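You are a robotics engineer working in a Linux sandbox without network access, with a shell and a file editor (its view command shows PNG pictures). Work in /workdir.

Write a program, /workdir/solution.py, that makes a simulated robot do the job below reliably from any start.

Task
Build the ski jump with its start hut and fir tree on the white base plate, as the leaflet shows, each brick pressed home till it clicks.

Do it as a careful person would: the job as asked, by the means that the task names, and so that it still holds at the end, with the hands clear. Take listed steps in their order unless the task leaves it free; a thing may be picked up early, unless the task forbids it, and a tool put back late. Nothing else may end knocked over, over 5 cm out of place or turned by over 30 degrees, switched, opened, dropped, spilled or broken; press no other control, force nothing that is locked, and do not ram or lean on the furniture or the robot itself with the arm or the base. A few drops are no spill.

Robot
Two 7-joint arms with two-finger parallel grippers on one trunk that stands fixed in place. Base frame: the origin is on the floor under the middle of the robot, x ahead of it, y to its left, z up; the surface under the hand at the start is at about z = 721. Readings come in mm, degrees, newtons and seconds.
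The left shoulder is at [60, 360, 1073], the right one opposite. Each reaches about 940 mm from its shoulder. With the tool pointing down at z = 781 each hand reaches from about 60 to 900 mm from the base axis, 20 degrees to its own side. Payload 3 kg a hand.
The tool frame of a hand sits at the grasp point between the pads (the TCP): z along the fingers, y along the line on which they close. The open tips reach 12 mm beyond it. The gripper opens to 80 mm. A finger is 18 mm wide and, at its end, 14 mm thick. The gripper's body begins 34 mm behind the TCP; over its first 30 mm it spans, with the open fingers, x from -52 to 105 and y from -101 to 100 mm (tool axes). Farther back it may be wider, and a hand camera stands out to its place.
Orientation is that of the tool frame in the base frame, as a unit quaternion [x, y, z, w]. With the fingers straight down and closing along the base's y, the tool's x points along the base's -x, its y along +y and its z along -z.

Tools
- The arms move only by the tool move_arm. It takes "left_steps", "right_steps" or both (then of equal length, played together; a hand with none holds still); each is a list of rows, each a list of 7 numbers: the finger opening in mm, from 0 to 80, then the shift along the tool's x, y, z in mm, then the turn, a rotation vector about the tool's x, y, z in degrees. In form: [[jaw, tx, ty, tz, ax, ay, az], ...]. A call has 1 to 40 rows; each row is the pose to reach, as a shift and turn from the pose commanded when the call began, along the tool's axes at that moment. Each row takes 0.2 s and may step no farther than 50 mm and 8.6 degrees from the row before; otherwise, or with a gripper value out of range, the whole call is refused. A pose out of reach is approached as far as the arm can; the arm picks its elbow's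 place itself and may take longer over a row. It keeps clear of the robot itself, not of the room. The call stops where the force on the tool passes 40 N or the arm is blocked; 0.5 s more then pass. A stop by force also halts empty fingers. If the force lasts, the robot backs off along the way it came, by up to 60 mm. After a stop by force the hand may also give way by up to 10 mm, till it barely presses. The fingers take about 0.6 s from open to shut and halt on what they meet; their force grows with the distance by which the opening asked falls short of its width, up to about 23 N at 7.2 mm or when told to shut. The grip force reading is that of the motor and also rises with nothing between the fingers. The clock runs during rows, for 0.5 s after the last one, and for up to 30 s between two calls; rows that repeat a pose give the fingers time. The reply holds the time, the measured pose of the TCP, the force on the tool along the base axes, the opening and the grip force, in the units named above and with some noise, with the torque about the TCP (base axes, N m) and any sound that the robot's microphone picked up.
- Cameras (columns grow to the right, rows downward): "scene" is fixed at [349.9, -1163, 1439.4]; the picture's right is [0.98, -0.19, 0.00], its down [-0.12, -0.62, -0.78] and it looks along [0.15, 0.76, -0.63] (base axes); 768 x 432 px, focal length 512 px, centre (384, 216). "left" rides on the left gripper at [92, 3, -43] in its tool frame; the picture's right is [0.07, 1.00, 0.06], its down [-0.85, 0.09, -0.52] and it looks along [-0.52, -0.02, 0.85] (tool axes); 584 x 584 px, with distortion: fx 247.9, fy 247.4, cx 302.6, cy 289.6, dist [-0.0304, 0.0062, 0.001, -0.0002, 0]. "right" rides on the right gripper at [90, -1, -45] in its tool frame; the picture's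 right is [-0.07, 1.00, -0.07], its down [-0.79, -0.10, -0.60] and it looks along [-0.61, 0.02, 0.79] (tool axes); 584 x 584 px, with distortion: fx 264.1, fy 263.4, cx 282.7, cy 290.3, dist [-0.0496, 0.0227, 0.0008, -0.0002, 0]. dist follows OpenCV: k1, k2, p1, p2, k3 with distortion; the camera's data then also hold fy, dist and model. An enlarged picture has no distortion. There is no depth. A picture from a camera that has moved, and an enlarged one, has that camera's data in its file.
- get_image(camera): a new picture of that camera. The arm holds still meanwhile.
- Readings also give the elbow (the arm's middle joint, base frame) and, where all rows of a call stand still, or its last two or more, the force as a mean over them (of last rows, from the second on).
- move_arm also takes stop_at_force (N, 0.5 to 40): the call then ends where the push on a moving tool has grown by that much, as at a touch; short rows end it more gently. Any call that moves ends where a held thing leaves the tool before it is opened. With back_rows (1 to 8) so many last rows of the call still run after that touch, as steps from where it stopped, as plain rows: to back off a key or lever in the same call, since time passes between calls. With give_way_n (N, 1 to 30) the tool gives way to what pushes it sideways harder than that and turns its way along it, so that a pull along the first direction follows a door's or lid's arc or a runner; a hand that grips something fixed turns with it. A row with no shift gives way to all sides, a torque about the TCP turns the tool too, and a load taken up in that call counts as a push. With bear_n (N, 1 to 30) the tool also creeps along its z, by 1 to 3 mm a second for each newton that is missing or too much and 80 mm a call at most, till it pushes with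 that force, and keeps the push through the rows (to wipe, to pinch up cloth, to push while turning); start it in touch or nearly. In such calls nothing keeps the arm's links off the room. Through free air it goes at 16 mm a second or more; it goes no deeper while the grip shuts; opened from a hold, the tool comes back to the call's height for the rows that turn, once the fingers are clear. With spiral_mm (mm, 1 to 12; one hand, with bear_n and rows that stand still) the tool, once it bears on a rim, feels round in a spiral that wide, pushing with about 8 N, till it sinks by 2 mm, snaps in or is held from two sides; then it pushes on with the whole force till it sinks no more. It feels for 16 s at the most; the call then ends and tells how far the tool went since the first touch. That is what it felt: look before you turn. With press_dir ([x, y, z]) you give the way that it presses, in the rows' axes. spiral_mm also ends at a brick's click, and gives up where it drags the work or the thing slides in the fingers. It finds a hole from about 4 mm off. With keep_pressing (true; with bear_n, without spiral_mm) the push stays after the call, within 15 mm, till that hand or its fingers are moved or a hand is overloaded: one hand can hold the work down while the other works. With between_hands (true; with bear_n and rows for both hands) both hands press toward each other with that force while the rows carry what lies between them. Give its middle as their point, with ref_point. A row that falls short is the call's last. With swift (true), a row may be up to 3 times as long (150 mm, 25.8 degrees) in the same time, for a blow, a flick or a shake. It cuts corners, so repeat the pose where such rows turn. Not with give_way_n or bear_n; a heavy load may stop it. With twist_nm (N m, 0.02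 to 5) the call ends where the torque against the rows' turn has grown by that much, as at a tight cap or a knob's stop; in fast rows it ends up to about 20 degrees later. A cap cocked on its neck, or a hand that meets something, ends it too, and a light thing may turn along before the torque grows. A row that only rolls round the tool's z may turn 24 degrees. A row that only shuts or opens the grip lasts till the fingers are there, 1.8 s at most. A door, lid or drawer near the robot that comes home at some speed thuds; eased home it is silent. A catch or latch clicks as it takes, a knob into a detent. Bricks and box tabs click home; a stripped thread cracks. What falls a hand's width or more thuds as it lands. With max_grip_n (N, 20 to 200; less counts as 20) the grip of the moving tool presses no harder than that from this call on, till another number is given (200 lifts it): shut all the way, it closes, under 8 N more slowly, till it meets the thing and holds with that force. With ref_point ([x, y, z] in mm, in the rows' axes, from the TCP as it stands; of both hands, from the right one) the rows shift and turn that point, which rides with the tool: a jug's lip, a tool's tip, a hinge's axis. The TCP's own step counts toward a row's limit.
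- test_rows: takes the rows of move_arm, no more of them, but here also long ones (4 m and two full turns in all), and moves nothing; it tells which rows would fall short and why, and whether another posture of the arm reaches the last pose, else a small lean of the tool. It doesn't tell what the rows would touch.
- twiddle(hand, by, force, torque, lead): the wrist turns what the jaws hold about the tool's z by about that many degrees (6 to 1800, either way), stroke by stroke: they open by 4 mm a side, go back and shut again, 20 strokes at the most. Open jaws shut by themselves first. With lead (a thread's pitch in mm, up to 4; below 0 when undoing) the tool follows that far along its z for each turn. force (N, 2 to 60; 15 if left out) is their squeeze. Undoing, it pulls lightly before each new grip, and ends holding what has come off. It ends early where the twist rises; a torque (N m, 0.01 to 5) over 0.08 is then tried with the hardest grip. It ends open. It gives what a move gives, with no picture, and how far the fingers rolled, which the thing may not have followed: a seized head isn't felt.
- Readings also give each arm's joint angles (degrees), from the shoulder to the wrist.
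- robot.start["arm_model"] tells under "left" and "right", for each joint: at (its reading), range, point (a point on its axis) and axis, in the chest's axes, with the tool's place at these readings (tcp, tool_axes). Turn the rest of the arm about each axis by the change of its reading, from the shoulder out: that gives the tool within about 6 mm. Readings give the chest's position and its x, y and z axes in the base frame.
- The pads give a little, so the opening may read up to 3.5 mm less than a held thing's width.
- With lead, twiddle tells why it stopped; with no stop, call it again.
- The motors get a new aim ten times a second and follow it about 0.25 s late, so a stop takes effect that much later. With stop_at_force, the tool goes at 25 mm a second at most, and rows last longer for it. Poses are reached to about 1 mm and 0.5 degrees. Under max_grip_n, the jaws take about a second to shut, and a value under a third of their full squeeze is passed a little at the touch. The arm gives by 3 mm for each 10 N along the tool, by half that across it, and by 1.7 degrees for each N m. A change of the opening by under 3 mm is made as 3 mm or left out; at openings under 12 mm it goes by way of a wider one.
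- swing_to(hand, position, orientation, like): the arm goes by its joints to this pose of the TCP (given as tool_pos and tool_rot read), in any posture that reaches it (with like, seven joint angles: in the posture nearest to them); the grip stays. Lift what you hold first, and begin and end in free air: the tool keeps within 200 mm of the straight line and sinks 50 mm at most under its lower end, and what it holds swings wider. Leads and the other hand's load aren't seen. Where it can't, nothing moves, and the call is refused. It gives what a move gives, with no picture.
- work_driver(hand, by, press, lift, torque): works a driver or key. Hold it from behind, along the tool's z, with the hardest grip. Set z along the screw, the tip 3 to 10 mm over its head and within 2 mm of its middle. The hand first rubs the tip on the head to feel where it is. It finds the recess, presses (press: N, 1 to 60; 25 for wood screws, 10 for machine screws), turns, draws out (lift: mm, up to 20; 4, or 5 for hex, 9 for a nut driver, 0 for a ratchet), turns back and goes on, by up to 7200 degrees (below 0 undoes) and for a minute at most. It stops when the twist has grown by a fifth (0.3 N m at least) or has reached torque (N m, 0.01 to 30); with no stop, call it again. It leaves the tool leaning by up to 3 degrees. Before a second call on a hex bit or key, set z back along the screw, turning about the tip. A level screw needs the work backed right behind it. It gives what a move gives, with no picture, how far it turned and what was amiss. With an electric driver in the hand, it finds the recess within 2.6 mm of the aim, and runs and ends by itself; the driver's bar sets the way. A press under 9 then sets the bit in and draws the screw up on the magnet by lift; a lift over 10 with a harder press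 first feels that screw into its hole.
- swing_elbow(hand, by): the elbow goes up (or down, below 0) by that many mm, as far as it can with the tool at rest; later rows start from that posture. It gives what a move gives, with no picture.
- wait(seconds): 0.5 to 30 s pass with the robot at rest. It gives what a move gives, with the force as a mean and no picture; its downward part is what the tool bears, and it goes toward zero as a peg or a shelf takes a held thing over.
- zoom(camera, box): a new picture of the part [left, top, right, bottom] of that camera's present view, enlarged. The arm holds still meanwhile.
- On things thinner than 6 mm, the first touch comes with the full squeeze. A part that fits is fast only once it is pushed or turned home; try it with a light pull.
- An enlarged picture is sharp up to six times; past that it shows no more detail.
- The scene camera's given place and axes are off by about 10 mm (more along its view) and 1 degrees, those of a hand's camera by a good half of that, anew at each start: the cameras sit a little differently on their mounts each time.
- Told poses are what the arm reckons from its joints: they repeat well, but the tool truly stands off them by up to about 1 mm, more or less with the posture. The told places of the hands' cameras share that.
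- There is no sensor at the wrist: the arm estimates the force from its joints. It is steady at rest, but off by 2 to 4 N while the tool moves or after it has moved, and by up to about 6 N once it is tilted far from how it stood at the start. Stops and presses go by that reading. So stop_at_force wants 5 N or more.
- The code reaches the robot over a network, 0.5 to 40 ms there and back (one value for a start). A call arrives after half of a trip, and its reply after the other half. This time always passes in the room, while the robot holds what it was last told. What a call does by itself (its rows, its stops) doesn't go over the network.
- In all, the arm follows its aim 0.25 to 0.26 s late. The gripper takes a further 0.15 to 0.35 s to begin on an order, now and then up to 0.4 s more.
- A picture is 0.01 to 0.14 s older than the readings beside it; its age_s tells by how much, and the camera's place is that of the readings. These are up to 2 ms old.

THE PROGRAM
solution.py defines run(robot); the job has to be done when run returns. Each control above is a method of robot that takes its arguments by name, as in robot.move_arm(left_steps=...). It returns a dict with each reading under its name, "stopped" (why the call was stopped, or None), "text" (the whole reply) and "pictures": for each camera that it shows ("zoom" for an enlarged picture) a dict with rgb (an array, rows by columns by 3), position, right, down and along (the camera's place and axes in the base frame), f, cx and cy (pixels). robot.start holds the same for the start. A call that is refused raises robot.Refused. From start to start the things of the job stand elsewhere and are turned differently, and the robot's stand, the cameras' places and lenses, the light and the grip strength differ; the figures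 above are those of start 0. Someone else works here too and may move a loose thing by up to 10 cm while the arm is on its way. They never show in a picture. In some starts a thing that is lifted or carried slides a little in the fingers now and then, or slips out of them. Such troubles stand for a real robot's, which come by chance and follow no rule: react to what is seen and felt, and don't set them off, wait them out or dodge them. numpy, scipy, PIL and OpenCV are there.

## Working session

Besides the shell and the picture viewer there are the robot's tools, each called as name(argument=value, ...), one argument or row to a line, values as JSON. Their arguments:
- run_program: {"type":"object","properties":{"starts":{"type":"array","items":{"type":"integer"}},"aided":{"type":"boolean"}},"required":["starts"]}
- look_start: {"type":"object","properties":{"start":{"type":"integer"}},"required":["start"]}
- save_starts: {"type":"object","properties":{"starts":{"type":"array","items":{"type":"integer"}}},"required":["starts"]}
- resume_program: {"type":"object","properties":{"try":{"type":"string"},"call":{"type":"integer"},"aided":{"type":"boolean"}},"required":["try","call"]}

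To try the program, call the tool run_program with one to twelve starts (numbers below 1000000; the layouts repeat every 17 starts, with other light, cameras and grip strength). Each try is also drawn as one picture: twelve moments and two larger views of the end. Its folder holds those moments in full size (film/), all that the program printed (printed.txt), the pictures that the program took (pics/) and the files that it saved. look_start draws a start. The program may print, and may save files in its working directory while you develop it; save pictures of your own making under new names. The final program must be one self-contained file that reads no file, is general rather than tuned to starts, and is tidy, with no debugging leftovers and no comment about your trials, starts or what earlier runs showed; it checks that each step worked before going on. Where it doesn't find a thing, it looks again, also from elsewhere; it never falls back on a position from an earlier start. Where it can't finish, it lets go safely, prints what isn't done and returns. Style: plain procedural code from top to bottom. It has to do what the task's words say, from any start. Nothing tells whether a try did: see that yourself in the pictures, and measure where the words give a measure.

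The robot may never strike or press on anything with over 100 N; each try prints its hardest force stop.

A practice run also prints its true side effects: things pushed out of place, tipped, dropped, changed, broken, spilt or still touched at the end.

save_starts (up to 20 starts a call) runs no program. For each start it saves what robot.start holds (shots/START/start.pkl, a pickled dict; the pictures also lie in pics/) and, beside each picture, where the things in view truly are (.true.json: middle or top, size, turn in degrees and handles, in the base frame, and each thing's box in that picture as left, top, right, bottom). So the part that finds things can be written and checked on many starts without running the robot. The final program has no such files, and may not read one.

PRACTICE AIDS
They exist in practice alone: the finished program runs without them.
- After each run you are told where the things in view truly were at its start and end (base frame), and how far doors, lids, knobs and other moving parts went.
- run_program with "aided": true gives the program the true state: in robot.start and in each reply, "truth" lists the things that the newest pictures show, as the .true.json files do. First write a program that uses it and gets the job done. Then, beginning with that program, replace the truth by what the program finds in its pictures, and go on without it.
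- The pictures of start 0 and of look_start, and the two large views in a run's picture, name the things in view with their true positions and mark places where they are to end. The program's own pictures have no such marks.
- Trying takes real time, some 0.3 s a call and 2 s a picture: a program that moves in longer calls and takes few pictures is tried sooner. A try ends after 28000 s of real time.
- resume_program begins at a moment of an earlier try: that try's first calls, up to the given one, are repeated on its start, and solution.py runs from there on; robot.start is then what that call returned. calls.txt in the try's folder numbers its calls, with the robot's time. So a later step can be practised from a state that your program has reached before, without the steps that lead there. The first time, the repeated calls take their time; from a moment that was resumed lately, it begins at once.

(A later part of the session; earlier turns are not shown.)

run_program(
  starts=[122,131,133,134,135,136,137,138,139,140,141,142],
)

```text
start 122: the program ran to its end; ended at 671 s after 502 calls; force stops 0; side effects: none; picture: runs/040_start122/film.png
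truly, at the start (base frame, mm): white base plate middle [656.0, -310.0, 723.0], turned 138.0 degrees; grey two-by-four brick middle [448.0, 43.0, 730.0], turned 149.0 degrees; grey two-by-two brick middle [666.0, -492.0, 730.0], turned 178.0 degrees; blue two-by-three sloped brick middle [773.0, -396.0, 730.0], turned -134.0 degrees; red two-by-four brick middle [362.0, -36.0, 730.0], turned -44.0 degrees; blue two-by-three sloped brick middle [457.0, -112.0, 730.0], turned 143.0 degrees; grey two-by-two brick middle [898.0, -533.0, 730.0], turned 168.0 degrees; blue two-by-three sloped brick middle [714.0, -549.0, 730.0], turned -38.0 degrees; blue one-by-two building tile middle [367.0, -102.0, 721.0], turned -61.0 degrees; orange two-by-two sloped brick middle [404.0, -192.0, 730.0], turned 120.0 degrees; yellow three-by-four building plate middle [840.0, -341.0, 723.0], turned -41.0 degrees; red one-by-two window frame middle [723.0, -456.0, 739.0], turned -65.0 degrees; red one-by-two window frame middle [463.0, -24.0, 739.0], turned 113.0 degrees; black two-by-four building plate middle [302.0, -75.0, 723.0], turned -64.0 degrees; brown two-by-two brick middle [550.0, -192.0, 730.0], turned -72.0 degrees; red two-by-two sloped brick middle [570.0, -134.0, 730.0], turned 145.0 degrees
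truly, at the end (base frame, mm): white base plate middle [647.0, -314.0, 723.0], turned 137.0 degrees; grey two-by-four brick middle [578.0, -294.0, 736.0], turned -43.0 degrees; grey two-by-two brick middle [614.0, -326.0, 736.0], turned 47.0 degrees; blue two-by-three sloped brick middle [643.0, -353.0, 736.0], turned -43.0 degrees; red two-by-four brick middle [578.0, -294.0, 755.0], turned 137.0 degrees; blue two-by-three sloped brick middle [619.0, -332.0, 756.0], turned -43.0 degrees; grey two-by-two brick middle [567.0, -283.0, 775.0], turned -43.0 degrees; blue two-by-three sloped brick middle [596.0, -310.0, 775.0], turned -43.0 degrees; blue one-by-two building tile middle [666.0, -375.0, 728.0], turned -133.0 degrees; orange two-by-two sloped brick middle [684.0, -392.0, 736.0], turned 137.0 degrees; yellow three-by-four building plate middle [573.0, -288.0, 787.0], turned -133.0 degrees; red one-by-two window frame middle [551.0, -300.0, 810.0], turned -43.0 degrees; red one-by-two window frame middle [583.0, -265.0, 810.0], turned -43.0 degrees; black two-by-four building plate middle [567.0, -282.0, 832.0], turned -133.0 degrees; brown two-by-two brick middle [704.0, -323.0, 736.0], turned 137.0 degrees; red two-by-two sloped brick middle [578.0, -270.0, 845.0], turned 47.0 degrees

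start 131: the program ran to its end; ended at 712 s after 544 calls; force stops 1, the hardest at 40 N; side effects: none; picture: runs/040_start131/film.png
truly, at the start (base frame, mm): white base plate middle [655.0, -306.0, 720.0], turned 157.0 degrees; grey two-by-four brick middle [518.0, -33.0, 727.0], turned 138.0 degrees; grey two-by-two brick middle [529.0, -158.0, 727.0], turned 158.0 degrees; blue two-by-three sloped brick middle [419.0, -206.0, 727.0], turned -19.0 degrees; red two-by-four brick middle [721.0, -528.0, 727.0], turned 131.0 degrees; blue two-by-three sloped brick middle [804.0, -627.0, 727.0], turned -53.0 degrees; grey two-by-two brick middle [607.0, -85.0, 727.0], turned 141.0 degrees; blue two-by-three sloped brick middle [887.0, -545.0, 727.0], turned 110.0 degrees; blue one-by-two building tile middle [388.0, -88.0, 718.0], turned -24.0 degrees; orange two-by-two sloped brick middle [662.0, -462.0, 727.0], turned 115.0 degrees; yellow three-by-four building plate middle [903.0, -449.0, 720.0], turned -56.0 degrees; red one-by-two window frame middle [739.0, -426.0, 736.0], turned -96.0 degrees; red one-by-two window frame middle [454.0, -28.0, 736.0], turned 136.0 degrees; black two-by-four building plate middle [332.0, -55.0, 720.0], turned -70.0 degrees; brown two-by-two brick middle [433.0, -147.0, 727.0], turned -71.0 degrees; red two-by-two sloped brick middle [503.0, -207.0, 727.0], turned 105.0 degrees
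truly, at the end (base frame, mm): white base plate middle [661.0, -304.0, 720.0], turned 160.0 degrees; grey two-by-four brick middle [590.0, -312.0, 733.0], turned -20.0 degrees; grey two-by-two brick middle [635.0, -329.0, 733.0], turned 70.0 degrees; blue two-by-three sloped brick middle [672.0, -342.0, 733.0], turned -20.0 degrees; red two-by-four brick middle [590.0, -312.0, 753.0], turned 160.0 degrees; blue two-by-three sloped brick middle [642.0, -331.0, 753.0], turned -20.0 degrees; grey two-by-two brick middle [575.0, -307.0, 772.0], turned 70.0 degrees; blue two-by-three sloped brick middle [612.0, -320.0, 772.0], turned -20.0 degrees; blue one-by-two building tile middle [703.0, -353.0, 725.0], turned 70.0 degrees; orange two-by-two sloped brick middle [725.0, -361.0, 733.0], turned 160.0 degrees; yellow three-by-four building plate middle [582.0, -310.0, 785.0], turned -110.0 degrees; red one-by-two window frame middle [567.0, -329.0, 807.0], turned -20.0 degrees; red one-by-two window frame middle [583.0, -284.0, 807.0], turned 160.0 degrees; black two-by-four building plate middle [575.0, -307.0, 829.0], turned -110.0 degrees; brown two-by-two brick middle [717.0, -290.0, 733.0], turned -20.0 degrees; red two-by-two sloped brick middle [569.0, -322.0, 842.0], turned -110.0 degrees

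start 133: the program ran to its end; ended at 669 s after 522 calls; force stops 1, the hardest at 40 N; side effects: none; picture: runs/040_start133/film.png
truly, at the start (base frame, mm): white base plate middle [599.0, -369.0, 728.0], turned 121.0 degrees; grey two-by-four brick middle [839.0, -716.0, 735.0], turned 153.0 degrees; grey two-by-two brick middle [492.0, -161.0, 735.0], turned 125.0 degrees; blue two-by-three sloped brick middle [449.0, -207.0, 735.0], turned 147.0 degrees; red two-by-four brick middle [454.0, -15.0, 735.0], turned -54.0 degrees; blue two-by-three sloped brick middle [393.0, -276.0, 735.0], turned 135.0 degrees; grey two-by-two brick middle [797.0, -626.0, 735.0], turned 108.0 degrees; blue two-by-three sloped brick middle [646.0, -575.0, 735.0], turned -62.0 degrees; blue one-by-two building tile middle [364.0, -158.0, 726.0], turned -108.0 degrees; orange two-by-two sloped brick middle [453.0, -301.0, 735.0], turned 122.0 degrees; yellow three-by-four building plate middle [296.0, -136.0, 728.0], turned -43.0 degrees; red one-by-two window frame middle [605.0, -521.0, 744.0], turned -36.0 degrees; red one-by-two window frame middle [433.0, -74.0, 744.0], turned 107.0 degrees; black two-by-four building plate middle [812.0, -459.0, 728.0], turned -52.0 degrees; brown two-by-two brick middle [676.0, -633.0, 735.0], turned -62.0 degrees; red two-by-two sloped brick middle [764.0, -534.0, 735.0], turned 145.0 degrees
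truly, at the end (base frame, mm): white base plate middle [598.0, -373.0, 728.0], turned 122.0 degrees; grey two-by-four brick middle [537.0, -335.0, 741.0], turned 122.0 degrees; grey two-by-two brick middle [562.0, -376.0, 741.0], turned 32.0 degrees; blue two-by-three sloped brick middle [566.0, -383.0, 760.0], turned -58.0 degrees; red two-by-four brick middle [537.0, -335.0, 760.0], turned -58.0 degrees; blue two-by-three sloped brick middle [550.0, -356.0, 780.0], turned -59.0 degrees; grey two-by-two brick middle [529.0, -322.0, 780.0], turned -59.0 degrees; blue two-by-three sloped brick middle [583.0, -410.0, 741.0], turned -58.0 degrees; blue one-by-two building tile middle [600.0, -438.0, 733.0], turned -148.0 degrees; orange two-by-two sloped brick middle [612.0, -458.0, 741.0], turned 122.0 degrees; yellow three-by-four building plate middle [533.0, -329.0, 792.0], turned -149.0 degrees; red one-by-two window frame middle [550.0, -309.0, 815.0], turned -59.0 degrees; red one-by-two window frame middle [509.0, -334.0, 815.0], turned -59.0 degrees; black two-by-four building plate middle [529.0, -321.0, 837.0], turned -149.0 degrees; red two-by-two sloped brick middle [543.0, -313.0, 850.0], turned 31.0 degrees; red two-by-two sloped brick middle [516.0, -330.0, 850.0], turned -149.0 degrees

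start 134: the program ran to its end; ended at 703 s after 562 calls; force stops 1, the hardest at 40 N; side effects: none; picture: runs/040_start134/film.png
truly, at the start (base frame, mm): white base plate middle [666.0, -414.0, 715.0], turned 123.0 degrees; grey two-by-four brick middle [411.0, -223.0, 722.0], turned 107.0 degrees; grey two-by-two brick middle [605.0, -228.0, 722.0], turned 139.0 degrees; blue two-by-three sloped brick middle [663.0, -655.0, 722.0], turned -122.0 degrees; red two-by-four brick middle [487.0, -109.0, 722.0], turned 121.0 degrees; blue two-by-three sloped brick middle [536.0, -170.0, 722.0], turned -45.0 degrees; grey two-by-two brick middle [505.0, -369.0, 722.0], turned 159.0 degrees; blue two-by-three sloped brick middle [619.0, -700.0, 722.0], turned -56.0 degrees; blue one-by-two building tile middle [491.0, -284.0, 713.0], turned -60.0 degrees; orange two-by-two sloped brick middle [687.0, -761.0, 722.0], turned 144.0 degrees; yellow three-by-four building plate middle [583.0, -523.0, 715.0], turned -58.0 degrees; red one-by-two window frame middle [775.0, -575.0, 731.0], turned -39.0 degrees; red one-by-two window frame middle [403.0, -294.0, 731.0], turned 130.0 degrees; black two-by-four building plate middle [318.0, -200.0, 715.0], turned -63.0 degrees; brown two-by-two brick middle [762.0, -784.0, 722.0], turned -62.0 degrees; red two-by-two sloped brick middle [358.0, -103.0, 722.0], turned 98.0 degrees
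truly, at the end (base frame, mm): white base plate middle [668.0, -415.0, 715.0], turned 122.0 degrees; grey two-by-four brick middle [607.0, -378.0, 728.0], turned -58.0 degrees; grey two-by-two brick middle [598.0, -364.0, 767.0], turned -58.0 degrees; blue two-by-three sloped brick middle [654.0, -452.0, 728.0], turned -58.0 degrees; red two-by-four brick middle [607.0, -378.0, 747.0], turned -58.0 degrees; blue two-by-three sloped brick middle [620.0, -398.0, 767.0], turned -58.0 degrees; grey two-by-two brick middle [632.0, -418.0, 728.0], turned -148.0 degrees; blue two-by-three sloped brick middle [637.0, -425.0, 747.0], turned -58.0 degrees; blue one-by-two building tile middle [671.0, -479.0, 720.0], turned 32.0 degrees; orange two-by-two sloped brick middle [684.0, -500.0, 728.0], turned 122.0 degrees; yellow three-by-four building plate middle [603.0, -371.0, 779.0], turned -148.0 degrees; red one-by-two window frame middle [578.0, -377.0, 802.0], turned -58.0 degrees; red one-by-two window frame middle [619.0, -351.0, 802.0], turned 122.0 degrees; black two-by-four building plate middle [599.0, -364.0, 824.0], turned 32.0 degrees; red two-by-two sloped brick middle [612.0, -356.0, 837.0], turned 32.0 degrees; red two-by-two sloped brick middle [585.0, -373.0, 837.0], turned -148.0 degrees

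start 135: the program ran to its end; ended at 773 s after 584 calls; force stops 0; side effects: none; picture: runs/040_start135/film.png
truly, at the start (base frame, mm): white base plate middle [615.0, -345.0, 735.0], turned 130.0 degrees; grey two-by-four brick middle [366.0, -122.0, 741.0], turned 113.0 degrees; grey two-by-two brick middle [482.0, -354.0, 741.0], turned 138.0 degrees; blue two-by-three sloped brick middle [559.0, -196.0, 741.0], turned -47.0 degrees; red two-by-four brick middle [728.0, -771.0, 741.0], turned -65.0 degrees; blue two-by-three sloped brick middle [517.0, -517.0, 741.0], turned 95.0 degrees; grey two-by-two brick middle [702.0, -671.0, 741.0], turned 120.0 degrees; blue two-by-three sloped brick middle [585.0, -658.0, 741.0], turned -63.0 degrees; blue one-by-two building tile middle [301.0, -213.0, 732.0], turned -23.0 degrees; orange two-by-two sloped brick middle [755.0, -704.0, 741.0], turned 132.0 degrees; yellow three-by-four building plate middle [750.0, -571.0, 735.0], turned -60.0 degrees; red one-by-two window frame middle [624.0, -554.0, 751.0], turned -51.0 degrees; red one-by-two window frame middle [442.0, -133.0, 751.0], turned 116.0 degrees; black two-by-four building plate middle [278.0, -129.0, 735.0], turned -35.0 degrees; brown two-by-two brick middle [397.0, -199.0, 741.0], turned -46.0 degrees; red two-by-two sloped brick middle [368.0, -279.0, 741.0], turned 86.0 degrees
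truly, at the end (base frame, mm): white base plate middle [620.0, -339.0, 735.0], turned 130.0 degrees; grey two-by-four brick middle [554.0, -311.0, 747.0], turned -50.0 degrees; grey two-by-two brick middle [544.0, -299.0, 786.0], turned 41.0 degrees; blue two-by-three sloped brick middle [570.0, -329.0, 786.0], turned -50.0 degrees; red two-by-four brick middle [554.0, -311.0, 767.0], turned 130.0 degrees; blue two-by-three sloped brick middle [591.0, -354.0, 767.0], turned -50.0 degrees; grey two-by-two brick middle [585.0, -348.0, 747.0], turned -50.0 degrees; blue two-by-three sloped brick middle [611.0, -378.0, 747.0], turned -49.0 degrees; blue one-by-two building tile middle [632.0, -402.0, 739.0], turned 41.0 degrees; orange two-by-two sloped brick middle [648.0, -421.0, 748.0], turned 130.0 degrees; yellow three-by-four building plate middle [549.0, -305.0, 799.0], turned -139.0 degrees; red one-by-two window frame middle [562.0, -283.0, 821.0], turned -50.0 degrees; red one-by-two window frame middle [526.0, -314.0, 821.0], turned 130.0 degrees; black two-by-four building plate middle [544.0, -299.0, 843.0], turned -140.0 degrees; brown two-by-two brick middle [676.0, -355.0, 747.0], turned -50.0 degrees; red two-by-two sloped brick middle [556.0, -288.0, 856.0], turned 40.0 degrees

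start 136: the program ran to its end; ended at 650 s after 476 calls; force stops 1, the hardest at 40 N; side effects: none; picture: runs/040_start136/film.png
truly, at the start (base frame, mm): white base plate middle [567.0, -448.0, 727.0], turned 130.0 degrees; grey two-by-four brick middle [541.0, -629.0, 733.0], turned 136.0 degrees; grey two-by-two brick middle [400.0, -418.0, 733.0], turned 82.0 degrees; blue two-by-three sloped brick middle [388.0, -249.0, 733.0], turned -58.0 degrees; red two-by-four brick middle [648.0, -668.0, 733.0], turned -125.0 degrees; blue two-by-three sloped brick middle [701.0, -613.0, 733.0], turned 59.0 degrees; grey two-by-two brick middle [586.0, -704.0, 733.0], turned 142.0 degrees; blue two-by-three sloped brick middle [782.0, -772.0, 733.0], turned -55.0 degrees; blue one-by-two building tile middle [349.0, -337.0, 724.0], turned -86.0 degrees; orange two-by-two sloped brick middle [519.0, -551.0, 733.0], turned 93.0 degrees; yellow three-by-four building plate middle [796.0, -636.0, 727.0], turned 25.0 degrees; red one-by-two window frame middle [641.0, -577.0, 743.0], turned -51.0 degrees; red one-by-two window frame middle [435.0, -138.0, 743.0], turned 139.0 degrees; black two-by-four building plate middle [282.0, -148.0, 727.0], turned -54.0 degrees; brown two-by-two brick middle [484.0, -265.0, 733.0], turned -61.0 degrees; red two-by-two sloped brick middle [527.0, -308.0, 733.0], turned 92.0 degrees
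truly, at the end (base frame, mm): white base plate middle [568.0, -451.0, 727.0], turned 129.0 degrees; grey two-by-four brick middle [503.0, -421.0, 739.0], turned -51.0 degrees; grey two-by-two brick middle [533.0, -458.0, 739.0], turned -51.0 degrees; blue two-by-three sloped brick middle [558.0, -489.0, 739.0], turned -51.0 degrees; red two-by-four brick middle [503.0, -421.0, 759.0], turned 129.0 degrees; blue two-by-three sloped brick middle [538.0, -464.0, 759.0], turned -51.0 degrees; grey two-by-two brick middle [493.0, -408.0, 778.0], turned 39.0 degrees; blue two-by-three sloped brick middle [518.0, -439.0, 778.0], turned -51.0 degrees; blue one-by-two building tile middle [578.0, -514.0, 731.0], turned 39.0 degrees; orange two-by-two sloped brick middle [593.0, -533.0, 739.0], turned 129.0 degrees; yellow three-by-four building plate middle [498.0, -414.0, 791.0], turned 39.0 degrees; red one-by-two window frame middle [512.0, -393.0, 813.0], turned -51.0 degrees; red one-by-two window frame middle [475.0, -423.0, 813.0], turned 129.0 degrees; black two-by-four building plate middle [493.0, -408.0, 835.0], turned -141.0 degrees; brown two-by-two brick middle [623.0, -468.0, 739.0], turned -51.0 degrees; red two-by-two sloped brick middle [481.0, -418.0, 848.0], turned -141.0 degrees

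start 137: the program ran to its end; ended at 759 s after 580 calls; force stops 0; side effects: none; picture: runs/040_start137/film.png
truly, at the start (base frame, mm): white base plate middle [625.0, -280.0, 730.0], turned 139.0 degrees; grey two-by-four brick middle [364.0, -89.0, 737.0], turned 115.0 degrees; grey two-by-two brick middle [453.0, -278.0, 737.0], turned 144.0 degrees; blue two-by-three sloped brick middle [797.0, -569.0, 737.0], turned -114.0 degrees; red two-by-four brick middle [389.0, -33.0, 737.0], turned -46.0 degrees; blue two-by-three sloped brick middle [673.0, -496.0, 737.0], turned 131.0 degrees; grey two-by-two brick middle [537.0, -36.0, 737.0], turned 152.0 degrees; blue two-by-three sloped brick middle [709.0, -574.0, 737.0], turned -37.0 degrees; blue one-by-two building tile middle [475.0, -133.0, 728.0], turned -49.0 degrees; orange two-by-two sloped brick middle [847.0, -453.0, 737.0], turned 156.0 degrees; yellow three-by-four building plate middle [927.0, -470.0, 730.0], turned -45.0 degrees; red one-by-two window frame middle [657.0, -434.0, 746.0], turned -49.0 degrees; red one-by-two window frame middle [506.0, -85.0, 746.0], turned 138.0 degrees; black two-by-four building plate middle [304.0, -110.0, 730.0], turned -66.0 degrees; brown two-by-two brick middle [456.0, -22.0, 737.0], turned -26.0 degrees; red two-by-two sloped brick middle [525.0, -174.0, 737.0], turned 127.0 degrees
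truly, at the end (base frame, mm): white base plate middle [623.0, -277.0, 730.0], turned 140.0 degrees; grey two-by-four brick middle [554.0, -261.0, 743.0], turned -40.0 degrees; grey two-by-two brick middle [591.0, -291.0, 743.0], turned -130.0 degrees; blue two-by-three sloped brick middle [621.0, -317.0, 743.0], turned -40.0 degrees; red two-by-four brick middle [554.0, -261.0, 762.0], turned 140.0 degrees; blue two-by-three sloped brick middle [597.0, -296.0, 762.0], turned -40.0 degrees; grey two-by-two brick middle [541.0, -250.0, 782.0], turned 140.0 degrees; blue two-by-three sloped brick middle [572.0, -276.0, 782.0], turned -40.0 degrees; blue one-by-two building tile middle [646.0, -337.0, 735.0], turned 50.0 degrees; orange two-by-two sloped brick middle [664.0, -353.0, 743.0], turned 140.0 degrees; yellow three-by-four building plate middle [548.0, -255.0, 794.0], turned -130.0 degrees; red one-by-two window frame middle [557.0, -232.0, 817.0], turned -40.0 degrees; red one-by-two window frame middle [526.0, -269.0, 817.0], turned 140.0 degrees; black two-by-four building plate middle [542.0, -250.0, 839.0], turned -130.0 degrees; brown two-by-two brick middle [681.0, -283.0, 743.0], turned -40.0 degrees; red two-by-two sloped brick middle [552.0, -238.0, 852.0], turned 50.0 degrees

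start 138: the program ran to its end; ended at 766 s after 569 calls; force stops 0; side effects: none; picture: runs/040_start138/film.png
truly, at the start (base frame, mm): white base plate middle [614.0, -395.0, 726.0], turned 116.0 degrees; grey two-by-four brick middle [824.0, -725.0, 732.0], turned 92.0 degrees; grey two-by-two brick middle [555.0, -217.0, 732.0], turned 140.0 degrees; blue two-by-three sloped brick middle [429.0, -214.0, 732.0], turned -31.0 degrees; red two-by-four brick middle [325.0, -101.0, 732.0], turned -64.0 degrees; blue two-by-three sloped brick middle [485.0, -114.0, 732.0], turned 107.0 degrees; grey two-by-two brick middle [699.0, -666.0, 732.0], turned 119.0 degrees; blue two-by-three sloped brick middle [635.0, -710.0, 732.0], turned 126.0 degrees; blue one-by-two building tile middle [441.0, -131.0, 724.0], turned -40.0 degrees; orange two-by-two sloped brick middle [448.0, -389.0, 732.0], turned 141.0 degrees; yellow three-by-four building plate middle [732.0, -530.0, 726.0], turned -50.0 degrees; red one-by-two window frame middle [524.0, -520.0, 742.0], turned -40.0 degrees; red one-by-two window frame middle [397.0, -253.0, 742.0], turned 150.0 degrees; black two-by-four building plate middle [419.0, -43.0, 726.0], turned -55.0 degrees; brown two-by-two brick middle [492.0, -8.0, 732.0], turned -19.0 degrees; red two-by-two sloped brick middle [589.0, -634.0, 732.0], turned 127.0 degrees
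truly, at the end (base frame, mm): white base plate middle [618.0, -394.0, 726.0], turned 117.0 degrees; grey two-by-four brick middle [561.0, -352.0, 739.0], turned -63.0 degrees; grey two-by-two brick middle [554.0, -337.0, 777.0], turned 27.0 degrees; blue two-by-three sloped brick middle [572.0, -373.0, 777.0], turned -63.0 degrees; red two-by-four brick middle [561.0, -352.0, 758.0], turned -63.0 degrees; blue two-by-three sloped brick middle [586.0, -402.0, 758.0], turned -63.0 degrees; grey two-by-two brick middle [582.0, -394.0, 739.0], turned 27.0 degrees; blue two-by-three sloped brick middle [600.0, -430.0, 739.0], turned -63.0 degrees; blue one-by-two building tile middle [615.0, -459.0, 730.0], turned 27.0 degrees; orange two-by-two sloped brick middle [626.0, -480.0, 739.0], turned 117.0 degrees; yellow three-by-four building plate middle [557.0, -344.0, 790.0], turned 27.0 degrees; red one-by-two window frame middle [575.0, -326.0, 812.0], turned -63.0 degrees; red one-by-two window frame middle [532.0, -348.0, 813.0], turned 117.0 degrees; black two-by-four building plate middle [554.0, -337.0, 835.0], turned -153.0 degrees; brown two-by-two brick middle [668.0, -423.0, 739.0], turned -63.0 degrees; red two-by-two sloped brick middle [568.0, -330.0, 848.0], turned 27.0 degrees

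start 139: the program ran to its end; ended at 671 s after 509 calls; force stops 0; side effects: none; picture: runs/040_start139/film.png
truly, at the start (base frame, mm): white base plate middle [656.0, -310.0, 723.0], turned 138.0 degrees; grey two-by-four brick middle [448.0, 43.0, 730.0], turned 149.0 degrees; grey two-by-two brick middle [666.0, -492.0, 730.0], turned 178.0 degrees; blue two-by-three sloped brick middle [773.0, -396.0, 730.0], turned -134.0 degrees; red two-by-four brick middle [362.0, -36.0, 730.0], turned -44.0 degrees; blue two-by-three sloped brick middle [457.0, -112.0, 730.0], turned 143.0 degrees; grey two-by-two brick middle [898.0, -533.0, 730.0], turned 168.0 degrees; blue two-by-three sloped brick middle [714.0, -549.0, 730.0], turned -38.0 degrees; blue one-by-two building tile middle [367.0, -102.0, 721.0], turned -61.0 degrees; orange two-by-two sloped brick middle [404.0, -192.0, 730.0], turned 120.0 degrees; yellow three-by-four building plate middle [840.0, -341.0, 723.0], turned -41.0 degrees; red one-by-two window frame middle [723.0, -456.0, 739.0], turned -65.0 degrees; red one-by-two window frame middle [463.0, -24.0, 739.0], turned 113.0 degrees; black two-by-four building plate middle [302.0, -75.0, 723.0], turned -64.0 degrees; brown two-by-two brick middle [550.0, -192.0, 730.0], turned -72.0 degrees; red two-by-two sloped brick middle [570.0, -134.0, 730.0], turned 145.0 degrees
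truly, at the end (base frame, mm): white base plate middle [661.0, -312.0, 723.0], turned 139.0 degrees; grey two-by-four brick middle [592.0, -294.0, 736.0], turned -41.0 degrees; grey two-by-two brick middle [628.0, -326.0, 736.0], turned -131.0 degrees; blue two-by-three sloped brick middle [658.0, -352.0, 736.0], turned -41.0 degrees; red two-by-four brick middle [592.0, -294.0, 755.0], turned 139.0 degrees; blue two-by-three sloped brick middle [634.0, -331.0, 755.0], turned -41.0 degrees; grey two-by-two brick middle [580.0, -283.0, 775.0], turned -41.0 degrees; blue two-by-three sloped brick middle [610.0, -310.0, 775.0], turned -41.0 degrees; blue one-by-two building tile middle [682.0, -373.0, 728.0], turned -131.0 degrees; orange two-by-two sloped brick middle [700.0, -389.0, 736.0], turned 139.0 degrees; yellow three-by-four building plate middle [586.0, -289.0, 787.0], turned 49.0 degrees; red one-by-two window frame middle [564.0, -301.0, 810.0], turned -41.0 degrees; red one-by-two window frame middle [596.0, -265.0, 810.0], turned -41.0 degrees; black two-by-four building plate middle [580.0, -283.0, 832.0], turned -131.0 degrees; brown two-by-two brick middle [718.0, -319.0, 736.0], turned 139.0 degrees; red two-by-two sloped brick middle [591.0, -271.0, 845.0], turned 49.0 degrees

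start 140: the program ran to its end; ended at 658 s after 500 calls; force stops 0; side effects: none; picture: runs/040_start140/film.png
truly, at the start (base frame, mm): white base plate middle [667.0, -317.0, 727.0], turned 133.0 degrees; grey two-by-four brick middle [774.0, -736.0, 733.0], turned 126.0 degrees; grey two-by-two brick middle [512.0, -231.0, 733.0], turned 133.0 degrees; blue two-by-three sloped brick middle [681.0, -670.0, 733.0], turned -22.0 degrees; red two-by-four brick middle [638.0, -599.0, 733.0], turned 138.0 degrees; blue two-by-three sloped brick middle [556.0, -526.0, 733.0], turned 110.0 degrees; grey two-by-two brick middle [742.0, -618.0, 733.0], turned 149.0 degrees; blue two-by-three sloped brick middle [474.0, -6.0, 733.0], turned 117.0 degrees; blue one-by-two building tile middle [456.0, -208.0, 725.0], turned -86.0 degrees; orange two-by-two sloped brick middle [366.0, -42.0, 733.0], turned 130.0 degrees; yellow three-by-four building plate middle [300.0, -151.0, 727.0], turned -45.0 degrees; red one-by-two window frame middle [662.0, -564.0, 743.0], turned -47.0 degrees; red one-by-two window frame middle [455.0, -158.0, 743.0], turned 113.0 degrees; black two-by-four building plate middle [784.0, -449.0, 727.0], turned -75.0 degrees; brown two-by-two brick middle [503.0, -114.0, 733.0], turned -30.0 degrees; red two-by-two sloped brick middle [446.0, -324.0, 733.0], turned 123.0 degrees
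truly, at the end (base frame, mm): white base plate middle [649.0, -226.0, 727.0], turned 132.0 degrees; grey two-by-four brick middle [582.0, -200.0, 740.0], turned -48.0 degrees; grey two-by-two brick middle [572.0, -188.0, 778.0], turned 42.0 degrees; blue two-by-three sloped brick middle [599.0, -217.0, 778.0], turned -48.0 degrees; red two-by-four brick middle [582.0, -200.0, 759.0], turned 132.0 degrees; blue two-by-three sloped brick middle [642.0, -265.0, 740.0], turned -48.0 degrees; grey two-by-two brick middle [615.0, -235.0, 740.0], turned 42.0 degrees; blue two-by-three sloped brick middle [620.0, -241.0, 759.0], turned -48.0 degrees; blue one-by-two building tile middle [663.0, -289.0, 731.0], turned -138.0 degrees; orange two-by-two sloped brick middle [679.0, -306.0, 740.0], turned 132.0 degrees; yellow three-by-four building plate middle [577.0, -194.0, 791.0], turned -138.0 degrees; red one-by-two window frame middle [589.0, -172.0, 813.0], turned -48.0 degrees; red one-by-two window frame middle [554.0, -204.0, 813.0], turned 132.0 degrees; black two-by-four building plate middle [572.0, -188.0, 836.0], turned -138.0 degrees; brown two-by-two brick middle [705.0, -240.0, 740.0], turned 132.0 degrees; red two-by-two sloped brick middle [584.0, -177.0, 849.0], turned 42.0 degrees

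start 141: the program ran to its end; ended at 819 s after 637 calls; force stops 1, the hardest at 41 N; side effects: none; picture: runs/040_start141/film.png
truly, at the start (base frame, mm): white base plate middle [622.0, -431.0, 729.0], turned 121.0 degrees; grey two-by-four brick middle [750.0, -777.0, 736.0], turned -23.0 degrees; grey two-by-two brick middle [486.0, -231.0, 736.0], turned 116.0 degrees; blue two-by-three sloped brick middle [417.0, -62.0, 736.0], turned 102.0 degrees; red two-by-four brick middle [346.0, -141.0, 736.0], turned 138.0 degrees; blue two-by-three sloped brick middle [577.0, -613.0, 736.0], turned 114.0 degrees; grey two-by-two brick middle [538.0, -308.0, 736.0], turned 123.0 degrees; blue two-by-three sloped brick middle [393.0, -313.0, 736.0], turned 48.0 degrees; blue one-by-two building tile middle [343.0, -274.0, 727.0], turned -59.0 degrees; orange two-by-two sloped brick middle [711.0, -586.0, 736.0], turned 155.0 degrees; yellow three-by-four building plate middle [307.0, -192.0, 729.0], turned 129.0 degrees; red one-by-two window frame middle [535.0, -546.0, 745.0], turned -54.0 degrees; red one-by-two window frame middle [535.0, -83.0, 745.0], turned 105.0 degrees; black two-by-four building plate middle [737.0, -406.0, 729.0], turned 90.0 degrees; brown two-by-two brick middle [640.0, -595.0, 736.0], turned -50.0 degrees; red two-by-two sloped brick middle [638.0, -692.0, 736.0], turned 153.0 degrees
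truly, at the end (base frame, mm): white base plate middle [613.0, -418.0, 729.0], turned 120.0 degrees; grey two-by-four brick middle [554.0, -378.0, 742.0], turned 120.0 degrees; grey two-by-two brick middle [578.0, -420.0, 742.0], turned 120.0 degrees; blue two-by-three sloped brick middle [598.0, -454.0, 742.0], turned -60.0 degrees; red two-by-four brick middle [554.0, -378.0, 761.0], turned -60.0 degrees; blue two-by-three sloped brick middle [566.0, -399.0, 781.0], turned -60.0 degrees; grey two-by-two brick middle [546.0, -364.0, 781.0], turned 120.0 degrees; blue two-by-three sloped brick middle [582.0, -427.0, 761.0], turned -60.0 degrees; blue one-by-two building tile middle [614.0, -482.0, 734.0], turned 30.0 degrees; orange two-by-two sloped brick middle [626.0, -503.0, 742.0], turned 120.0 degrees; yellow three-by-four building plate middle [550.0, -371.0, 793.0], turned 30.0 degrees; red one-by-two window frame middle [567.0, -352.0, 816.0], turned -60.0 degrees; red one-by-two window frame middle [525.0, -376.0, 816.0], turned -60.0 degrees; black two-by-four building plate middle [546.0, -364.0, 838.0], turned -150.0 degrees; red two-by-two sloped brick middle [560.0, -356.0, 851.0], turned 30.0 degrees; red two-by-two sloped brick middle [532.0, -372.0, 851.0], turned -150.0 degrees

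start 142: the program ran to its end; ended at 685 s after 524 calls; force stops 0; side effects: none; picture: runs/040_start142/film.png
truly, at the start (base frame, mm): white base plate middle [563.0, -424.0, 729.0], turned 152.0 degrees; grey two-by-four brick middle [796.0, -765.0, 735.0], turned 153.0 degrees; grey two-by-two brick middle [561.0, -237.0, 735.0], turned 79.0 degrees; blue two-by-three sloped brick middle [399.0, -199.0, 735.0], turned 110.0 degrees; red two-by-four brick middle [501.0, -178.0, 735.0], turned -22.0 degrees; blue two-by-three sloped brick middle [687.0, -667.0, 735.0], turned 139.0 degrees; grey two-by-two brick middle [439.0, -280.0, 735.0], turned 114.0 degrees; blue two-by-three sloped brick middle [633.0, -622.0, 735.0], turned 176.0 degrees; blue one-by-two building tile middle [354.0, -213.0, 727.0], turned -65.0 degrees; orange two-by-two sloped brick middle [648.0, -715.0, 735.0], turned 125.0 degrees; yellow three-by-four building plate middle [803.0, -642.0, 729.0], turned 123.0 degrees; red one-by-two window frame middle [527.0, -579.0, 745.0], turned -61.0 degrees; red one-by-two window frame middle [450.0, -97.0, 745.0], turned 104.0 degrees; black two-by-four building plate middle [293.0, -181.0, 729.0], turned -49.0 degrees; brown two-by-two brick middle [361.0, -131.0, 735.0], turned -53.0 degrees; red two-by-two sloped brick middle [568.0, -634.0, 735.0], turned 136.0 degrees
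truly, at the end (base frame, mm): white base plate middle [563.0, -420.0, 729.0], turned 151.0 degrees; grey two-by-four brick middle [492.0, -417.0, 742.0], turned -29.0 degrees; grey two-by-two brick middle [478.0, -409.0, 780.0], turned 61.0 degrees; blue two-by-three sloped brick middle [513.0, -429.0, 780.0], turned -29.0 degrees; red two-by-four brick middle [492.0, -417.0, 761.0], turned -29.0 degrees; blue two-by-three sloped brick middle [541.0, -444.0, 761.0], turned -29.0 degrees; grey two-by-two brick middle [534.0, -440.0, 742.0], turned 61.0 degrees; blue two-by-three sloped brick middle [569.0, -460.0, 742.0], turned -29.0 degrees; blue one-by-two building tile middle [597.0, -475.0, 733.0], turned 61.0 degrees; orange two-by-two sloped brick middle [618.0, -487.0, 742.0], turned 151.0 degrees; yellow three-by-four building plate middle [485.0, -413.0, 793.0], turned 61.0 degrees; red one-by-two window frame middle [489.0, -388.0, 815.0], turned -29.0 degrees; red one-by-two window frame middle [466.0, -430.0, 816.0], turned -29.0 degrees; black two-by-four building plate middle [478.0, -409.0, 838.0], turned -119.0 degrees; brown two-by-two brick middle [621.0, -415.0, 742.0], turned -29.0 degrees; red two-by-two sloped brick middle [485.0, -395.0, 851.0], turned 61.0 degrees
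```

```bash
cd /workdir && dev/ev 040; for d in runs/040*; do echo $d $(dev/lg $(basename $d) 6 | grep -E 'down \[.*\] \[|slack' | awk '/slack/{printf "S%s ", $2} /^ down/{gsub(/\[/,""); printf "d%s ", $4}') pops $(grep -c 'heard.*pop' $d/printed.txt) thud $(grep -c 'heard.*thud' $d/printed.txt); done
```

```text
== 040_start122
-1  missing [] 19 61.4
15 2x2 slope 531 dabs 3
18 round brick 644 The ski jump, the start hut and the fir tree are built.|CHECK clicks 19
== 040_start131
-1  missing [] 19 63.0
2 2x4 brick 131 dabs 4
13 2x4 plate 506 srch|new 2x4 plate [331 -55 110] 0.71 37 0.13 []
15 2x2 slope 582 gone 2x2 slope [502.74 -207.6]|srch|new 2x2 slope [457 -265 99] 0.73 10 0.99 []
16 4x4 plate 624 STOP 657.5 limit r1
18 round brick 687 The ski jump, the start hut and the fir tree are built.|CHECK clicks 19
== 040_start133
-1  missing [] 19 71.7
0 2x4 brick 71 gone 2x4 brick [839.12 -715.63]|srch|new 2x4 brick [897 -637 159] 0.88 30 0.08 []|put 1.0|dabs 3
2 2x4 brick 170 STOP 202.6 limit r1
15 2x2 slope 535 dabs 3
18 round brick 640 The ski jump, the start hut and the fir tree are built.|CHECK clicks 19
== 040_start134
-1  missing [] 19 62.1
0 2x4 brick 62 STOP 99.9 limit r1
13 2x4 plate 492 STOP 501.7 touch r14
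15 2x2 slope 564 dabs 3
18 round brick 652 fallen 705 -569 719 u1 0.7 45|The ski jump, the start hut and the fir tree are built.|CHECK clicks 19
== 040_start135
-1  missing [] 19 65.0
0 2x4 brick 65 swing refused
9 2x2 slope 349 LOST 362.9 ('2x2 slope', array([644.6, -425 , 781.8])) True |STOP 362.9 slip r10|srch|fallen 655 -449 740 u-0.57 0.84 66|put 0.42|srch|fallen 713 -673 737 u-0.76 0.78 63|put 0.5|srch|new 2x2 slope [704 -694 61] 0.86 23 0.77 []
13 2x4 plate 570 STOP 579.4 touch r14
18 round brick 747 The ski jump, the start hut and the fir tree are built.|CHECK clicks 19
== 040_start136
-1  missing [] 19 62.7
6 tile 226 LOST 239.1 ('tile', array([482 , -440.9, 827.6])) True 0.0|STOP 239.1 slip r11|srch|new tile [456 -464 150] 0.86 -140 0.9 []
13 2x4 plate 448 LOST 467.2 ('2x4 plate', array([448.3, -357.4, 871.1])) True|STOP 467.2 slip r30|srch|new 2x4 plate [438 -343 105] 0.87 60 0.05 []
16 4x4 plate 561 STOP 593.3 limit r1
18 round brick 620 The ski jump, the start hut and the fir tree are built.|CHECK clicks 19
== 040_start137
-1  missing [] 19 121.0
0 2x4 brick 121 dabs 3
8 3x4 plate 351 put 1.0|gone 3x4 plate [780.53 -528.06]|new 3x4 plate [782 -538 91] 0.88 42 0.86 []
11 window 467 dabs 3
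12 2x2 brick 492 dabs 3
18 round brick 706 put 1.0|The ski jump, the start hut and the fir tree are built.|CHECK clicks 19
== 040_start138
-1  missing [] 19 75.1
11 window 430 LOST 441.6 ('window', array([526.6, -345.8, 838.5])) True 0.|STOP 441.6 slip r6|srch|new 2x2 brick [515 -297 31] 0.56 29 0.77 []|fallen 515 -297 729 u-0.03 0.58 17|drag window [516.3 -302.43 751.9] [-36.83 33.82] 53 [0.26 0 |STOP 478.4 touch r18|srch|new 2x2 brick [478 -262 30] 0.57 33 0.77 []|fallen 483 -259 729 u-0 0.79 59|put 0.98|put 0.99|gone window [415.01 -170.76]|new window [418 -171 173] 0.78 7 0.99 []
18 round brick 737 The ski jump, the start hut and the fir tree are built.|CHECK clicks 19
== 040_start139
-1  missing [] 19 61.1
5 2x3 slope 239 dabs 3
9 2x2 slope 358 dabs 4
18 round brick 644 The ski jump, the start hut and the fir tree are built.|CHECK clicks 19
== 040_start140
-1  missing [] 19 61.3
0 2x4 brick 61 put 1.0|refound [-79.26 52.45 0 0 0 0.23] 0.8
18 round brick 631 The ski jump, the start hut and the fir tree are built.|CHECK clicks 19
== 040_start141
-1  missing [] 19 60.5
6 tile 252 put 1.0|dabs 16
9 2x2 slope 496 dabs 3
16 4x4 plate 693 put 1.0|STOP 746.0 limit r1
17 2x2 brick 748 LOST 759.2 ('2x2 brick', array([729.3, -660.4, 787.6])) True|STOP 759.2 slip r3|srch|new 2x2 brick [731 -654 50] 0.96 123 0.61 []
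18 round brick 792 The ski jump, the start hut and the fir tree are built.|CHECK clicks 19
== 040_start142
-1  missing [] 19 78.7
0 2x4 brick 78 put 1.0|dabs 3
17 2x2 brick 628 dabs 3
18 round brick 659 The ski jump, the start hut and the fir tree are built.|CHECK clicks 19
runs/040_start122 d-0.31 S-0.9 pops 0 thud 0
runs/040_start131 d0.33 d0.52 S-1.5 pops 0 thud 0
runs/040_start133 d0.05 S-1.3 pops 1 thud 0
runs/040_start134 d-0.07 S-0.9 pops 0 thud 0
runs/040_start135 d0.25 S-2.3 d0.04 S-1.5 pops 0 thud 0
runs/040_start136 d-0.25 d0.45 S-1.4 pops 0 thud 1
runs/040_start137 d0.3 S-2.1 pops 0 thud 0
runs/040_start138 d-0.25 S-0.8 pops 0 thud 1
runs/040_start139 d-0.17 S-0.8 pops 0 thud 0
runs/040_start140 d0.81 d-0.09 d-0. S-1.5 pops 1 thud 0
runs/040_start141 d0.24 S-1.4 S-1.4 S-1.4 S-1.4 S-1.4 S-1.4 S-1.4 d0.01 S-1.2 S-1.3 S-1.3 S-1.3 S-1.2 S-0.4 pops 0 thud 0
runs/040_start142 d-0.98 S-0.3 pops 1 thud 0
```

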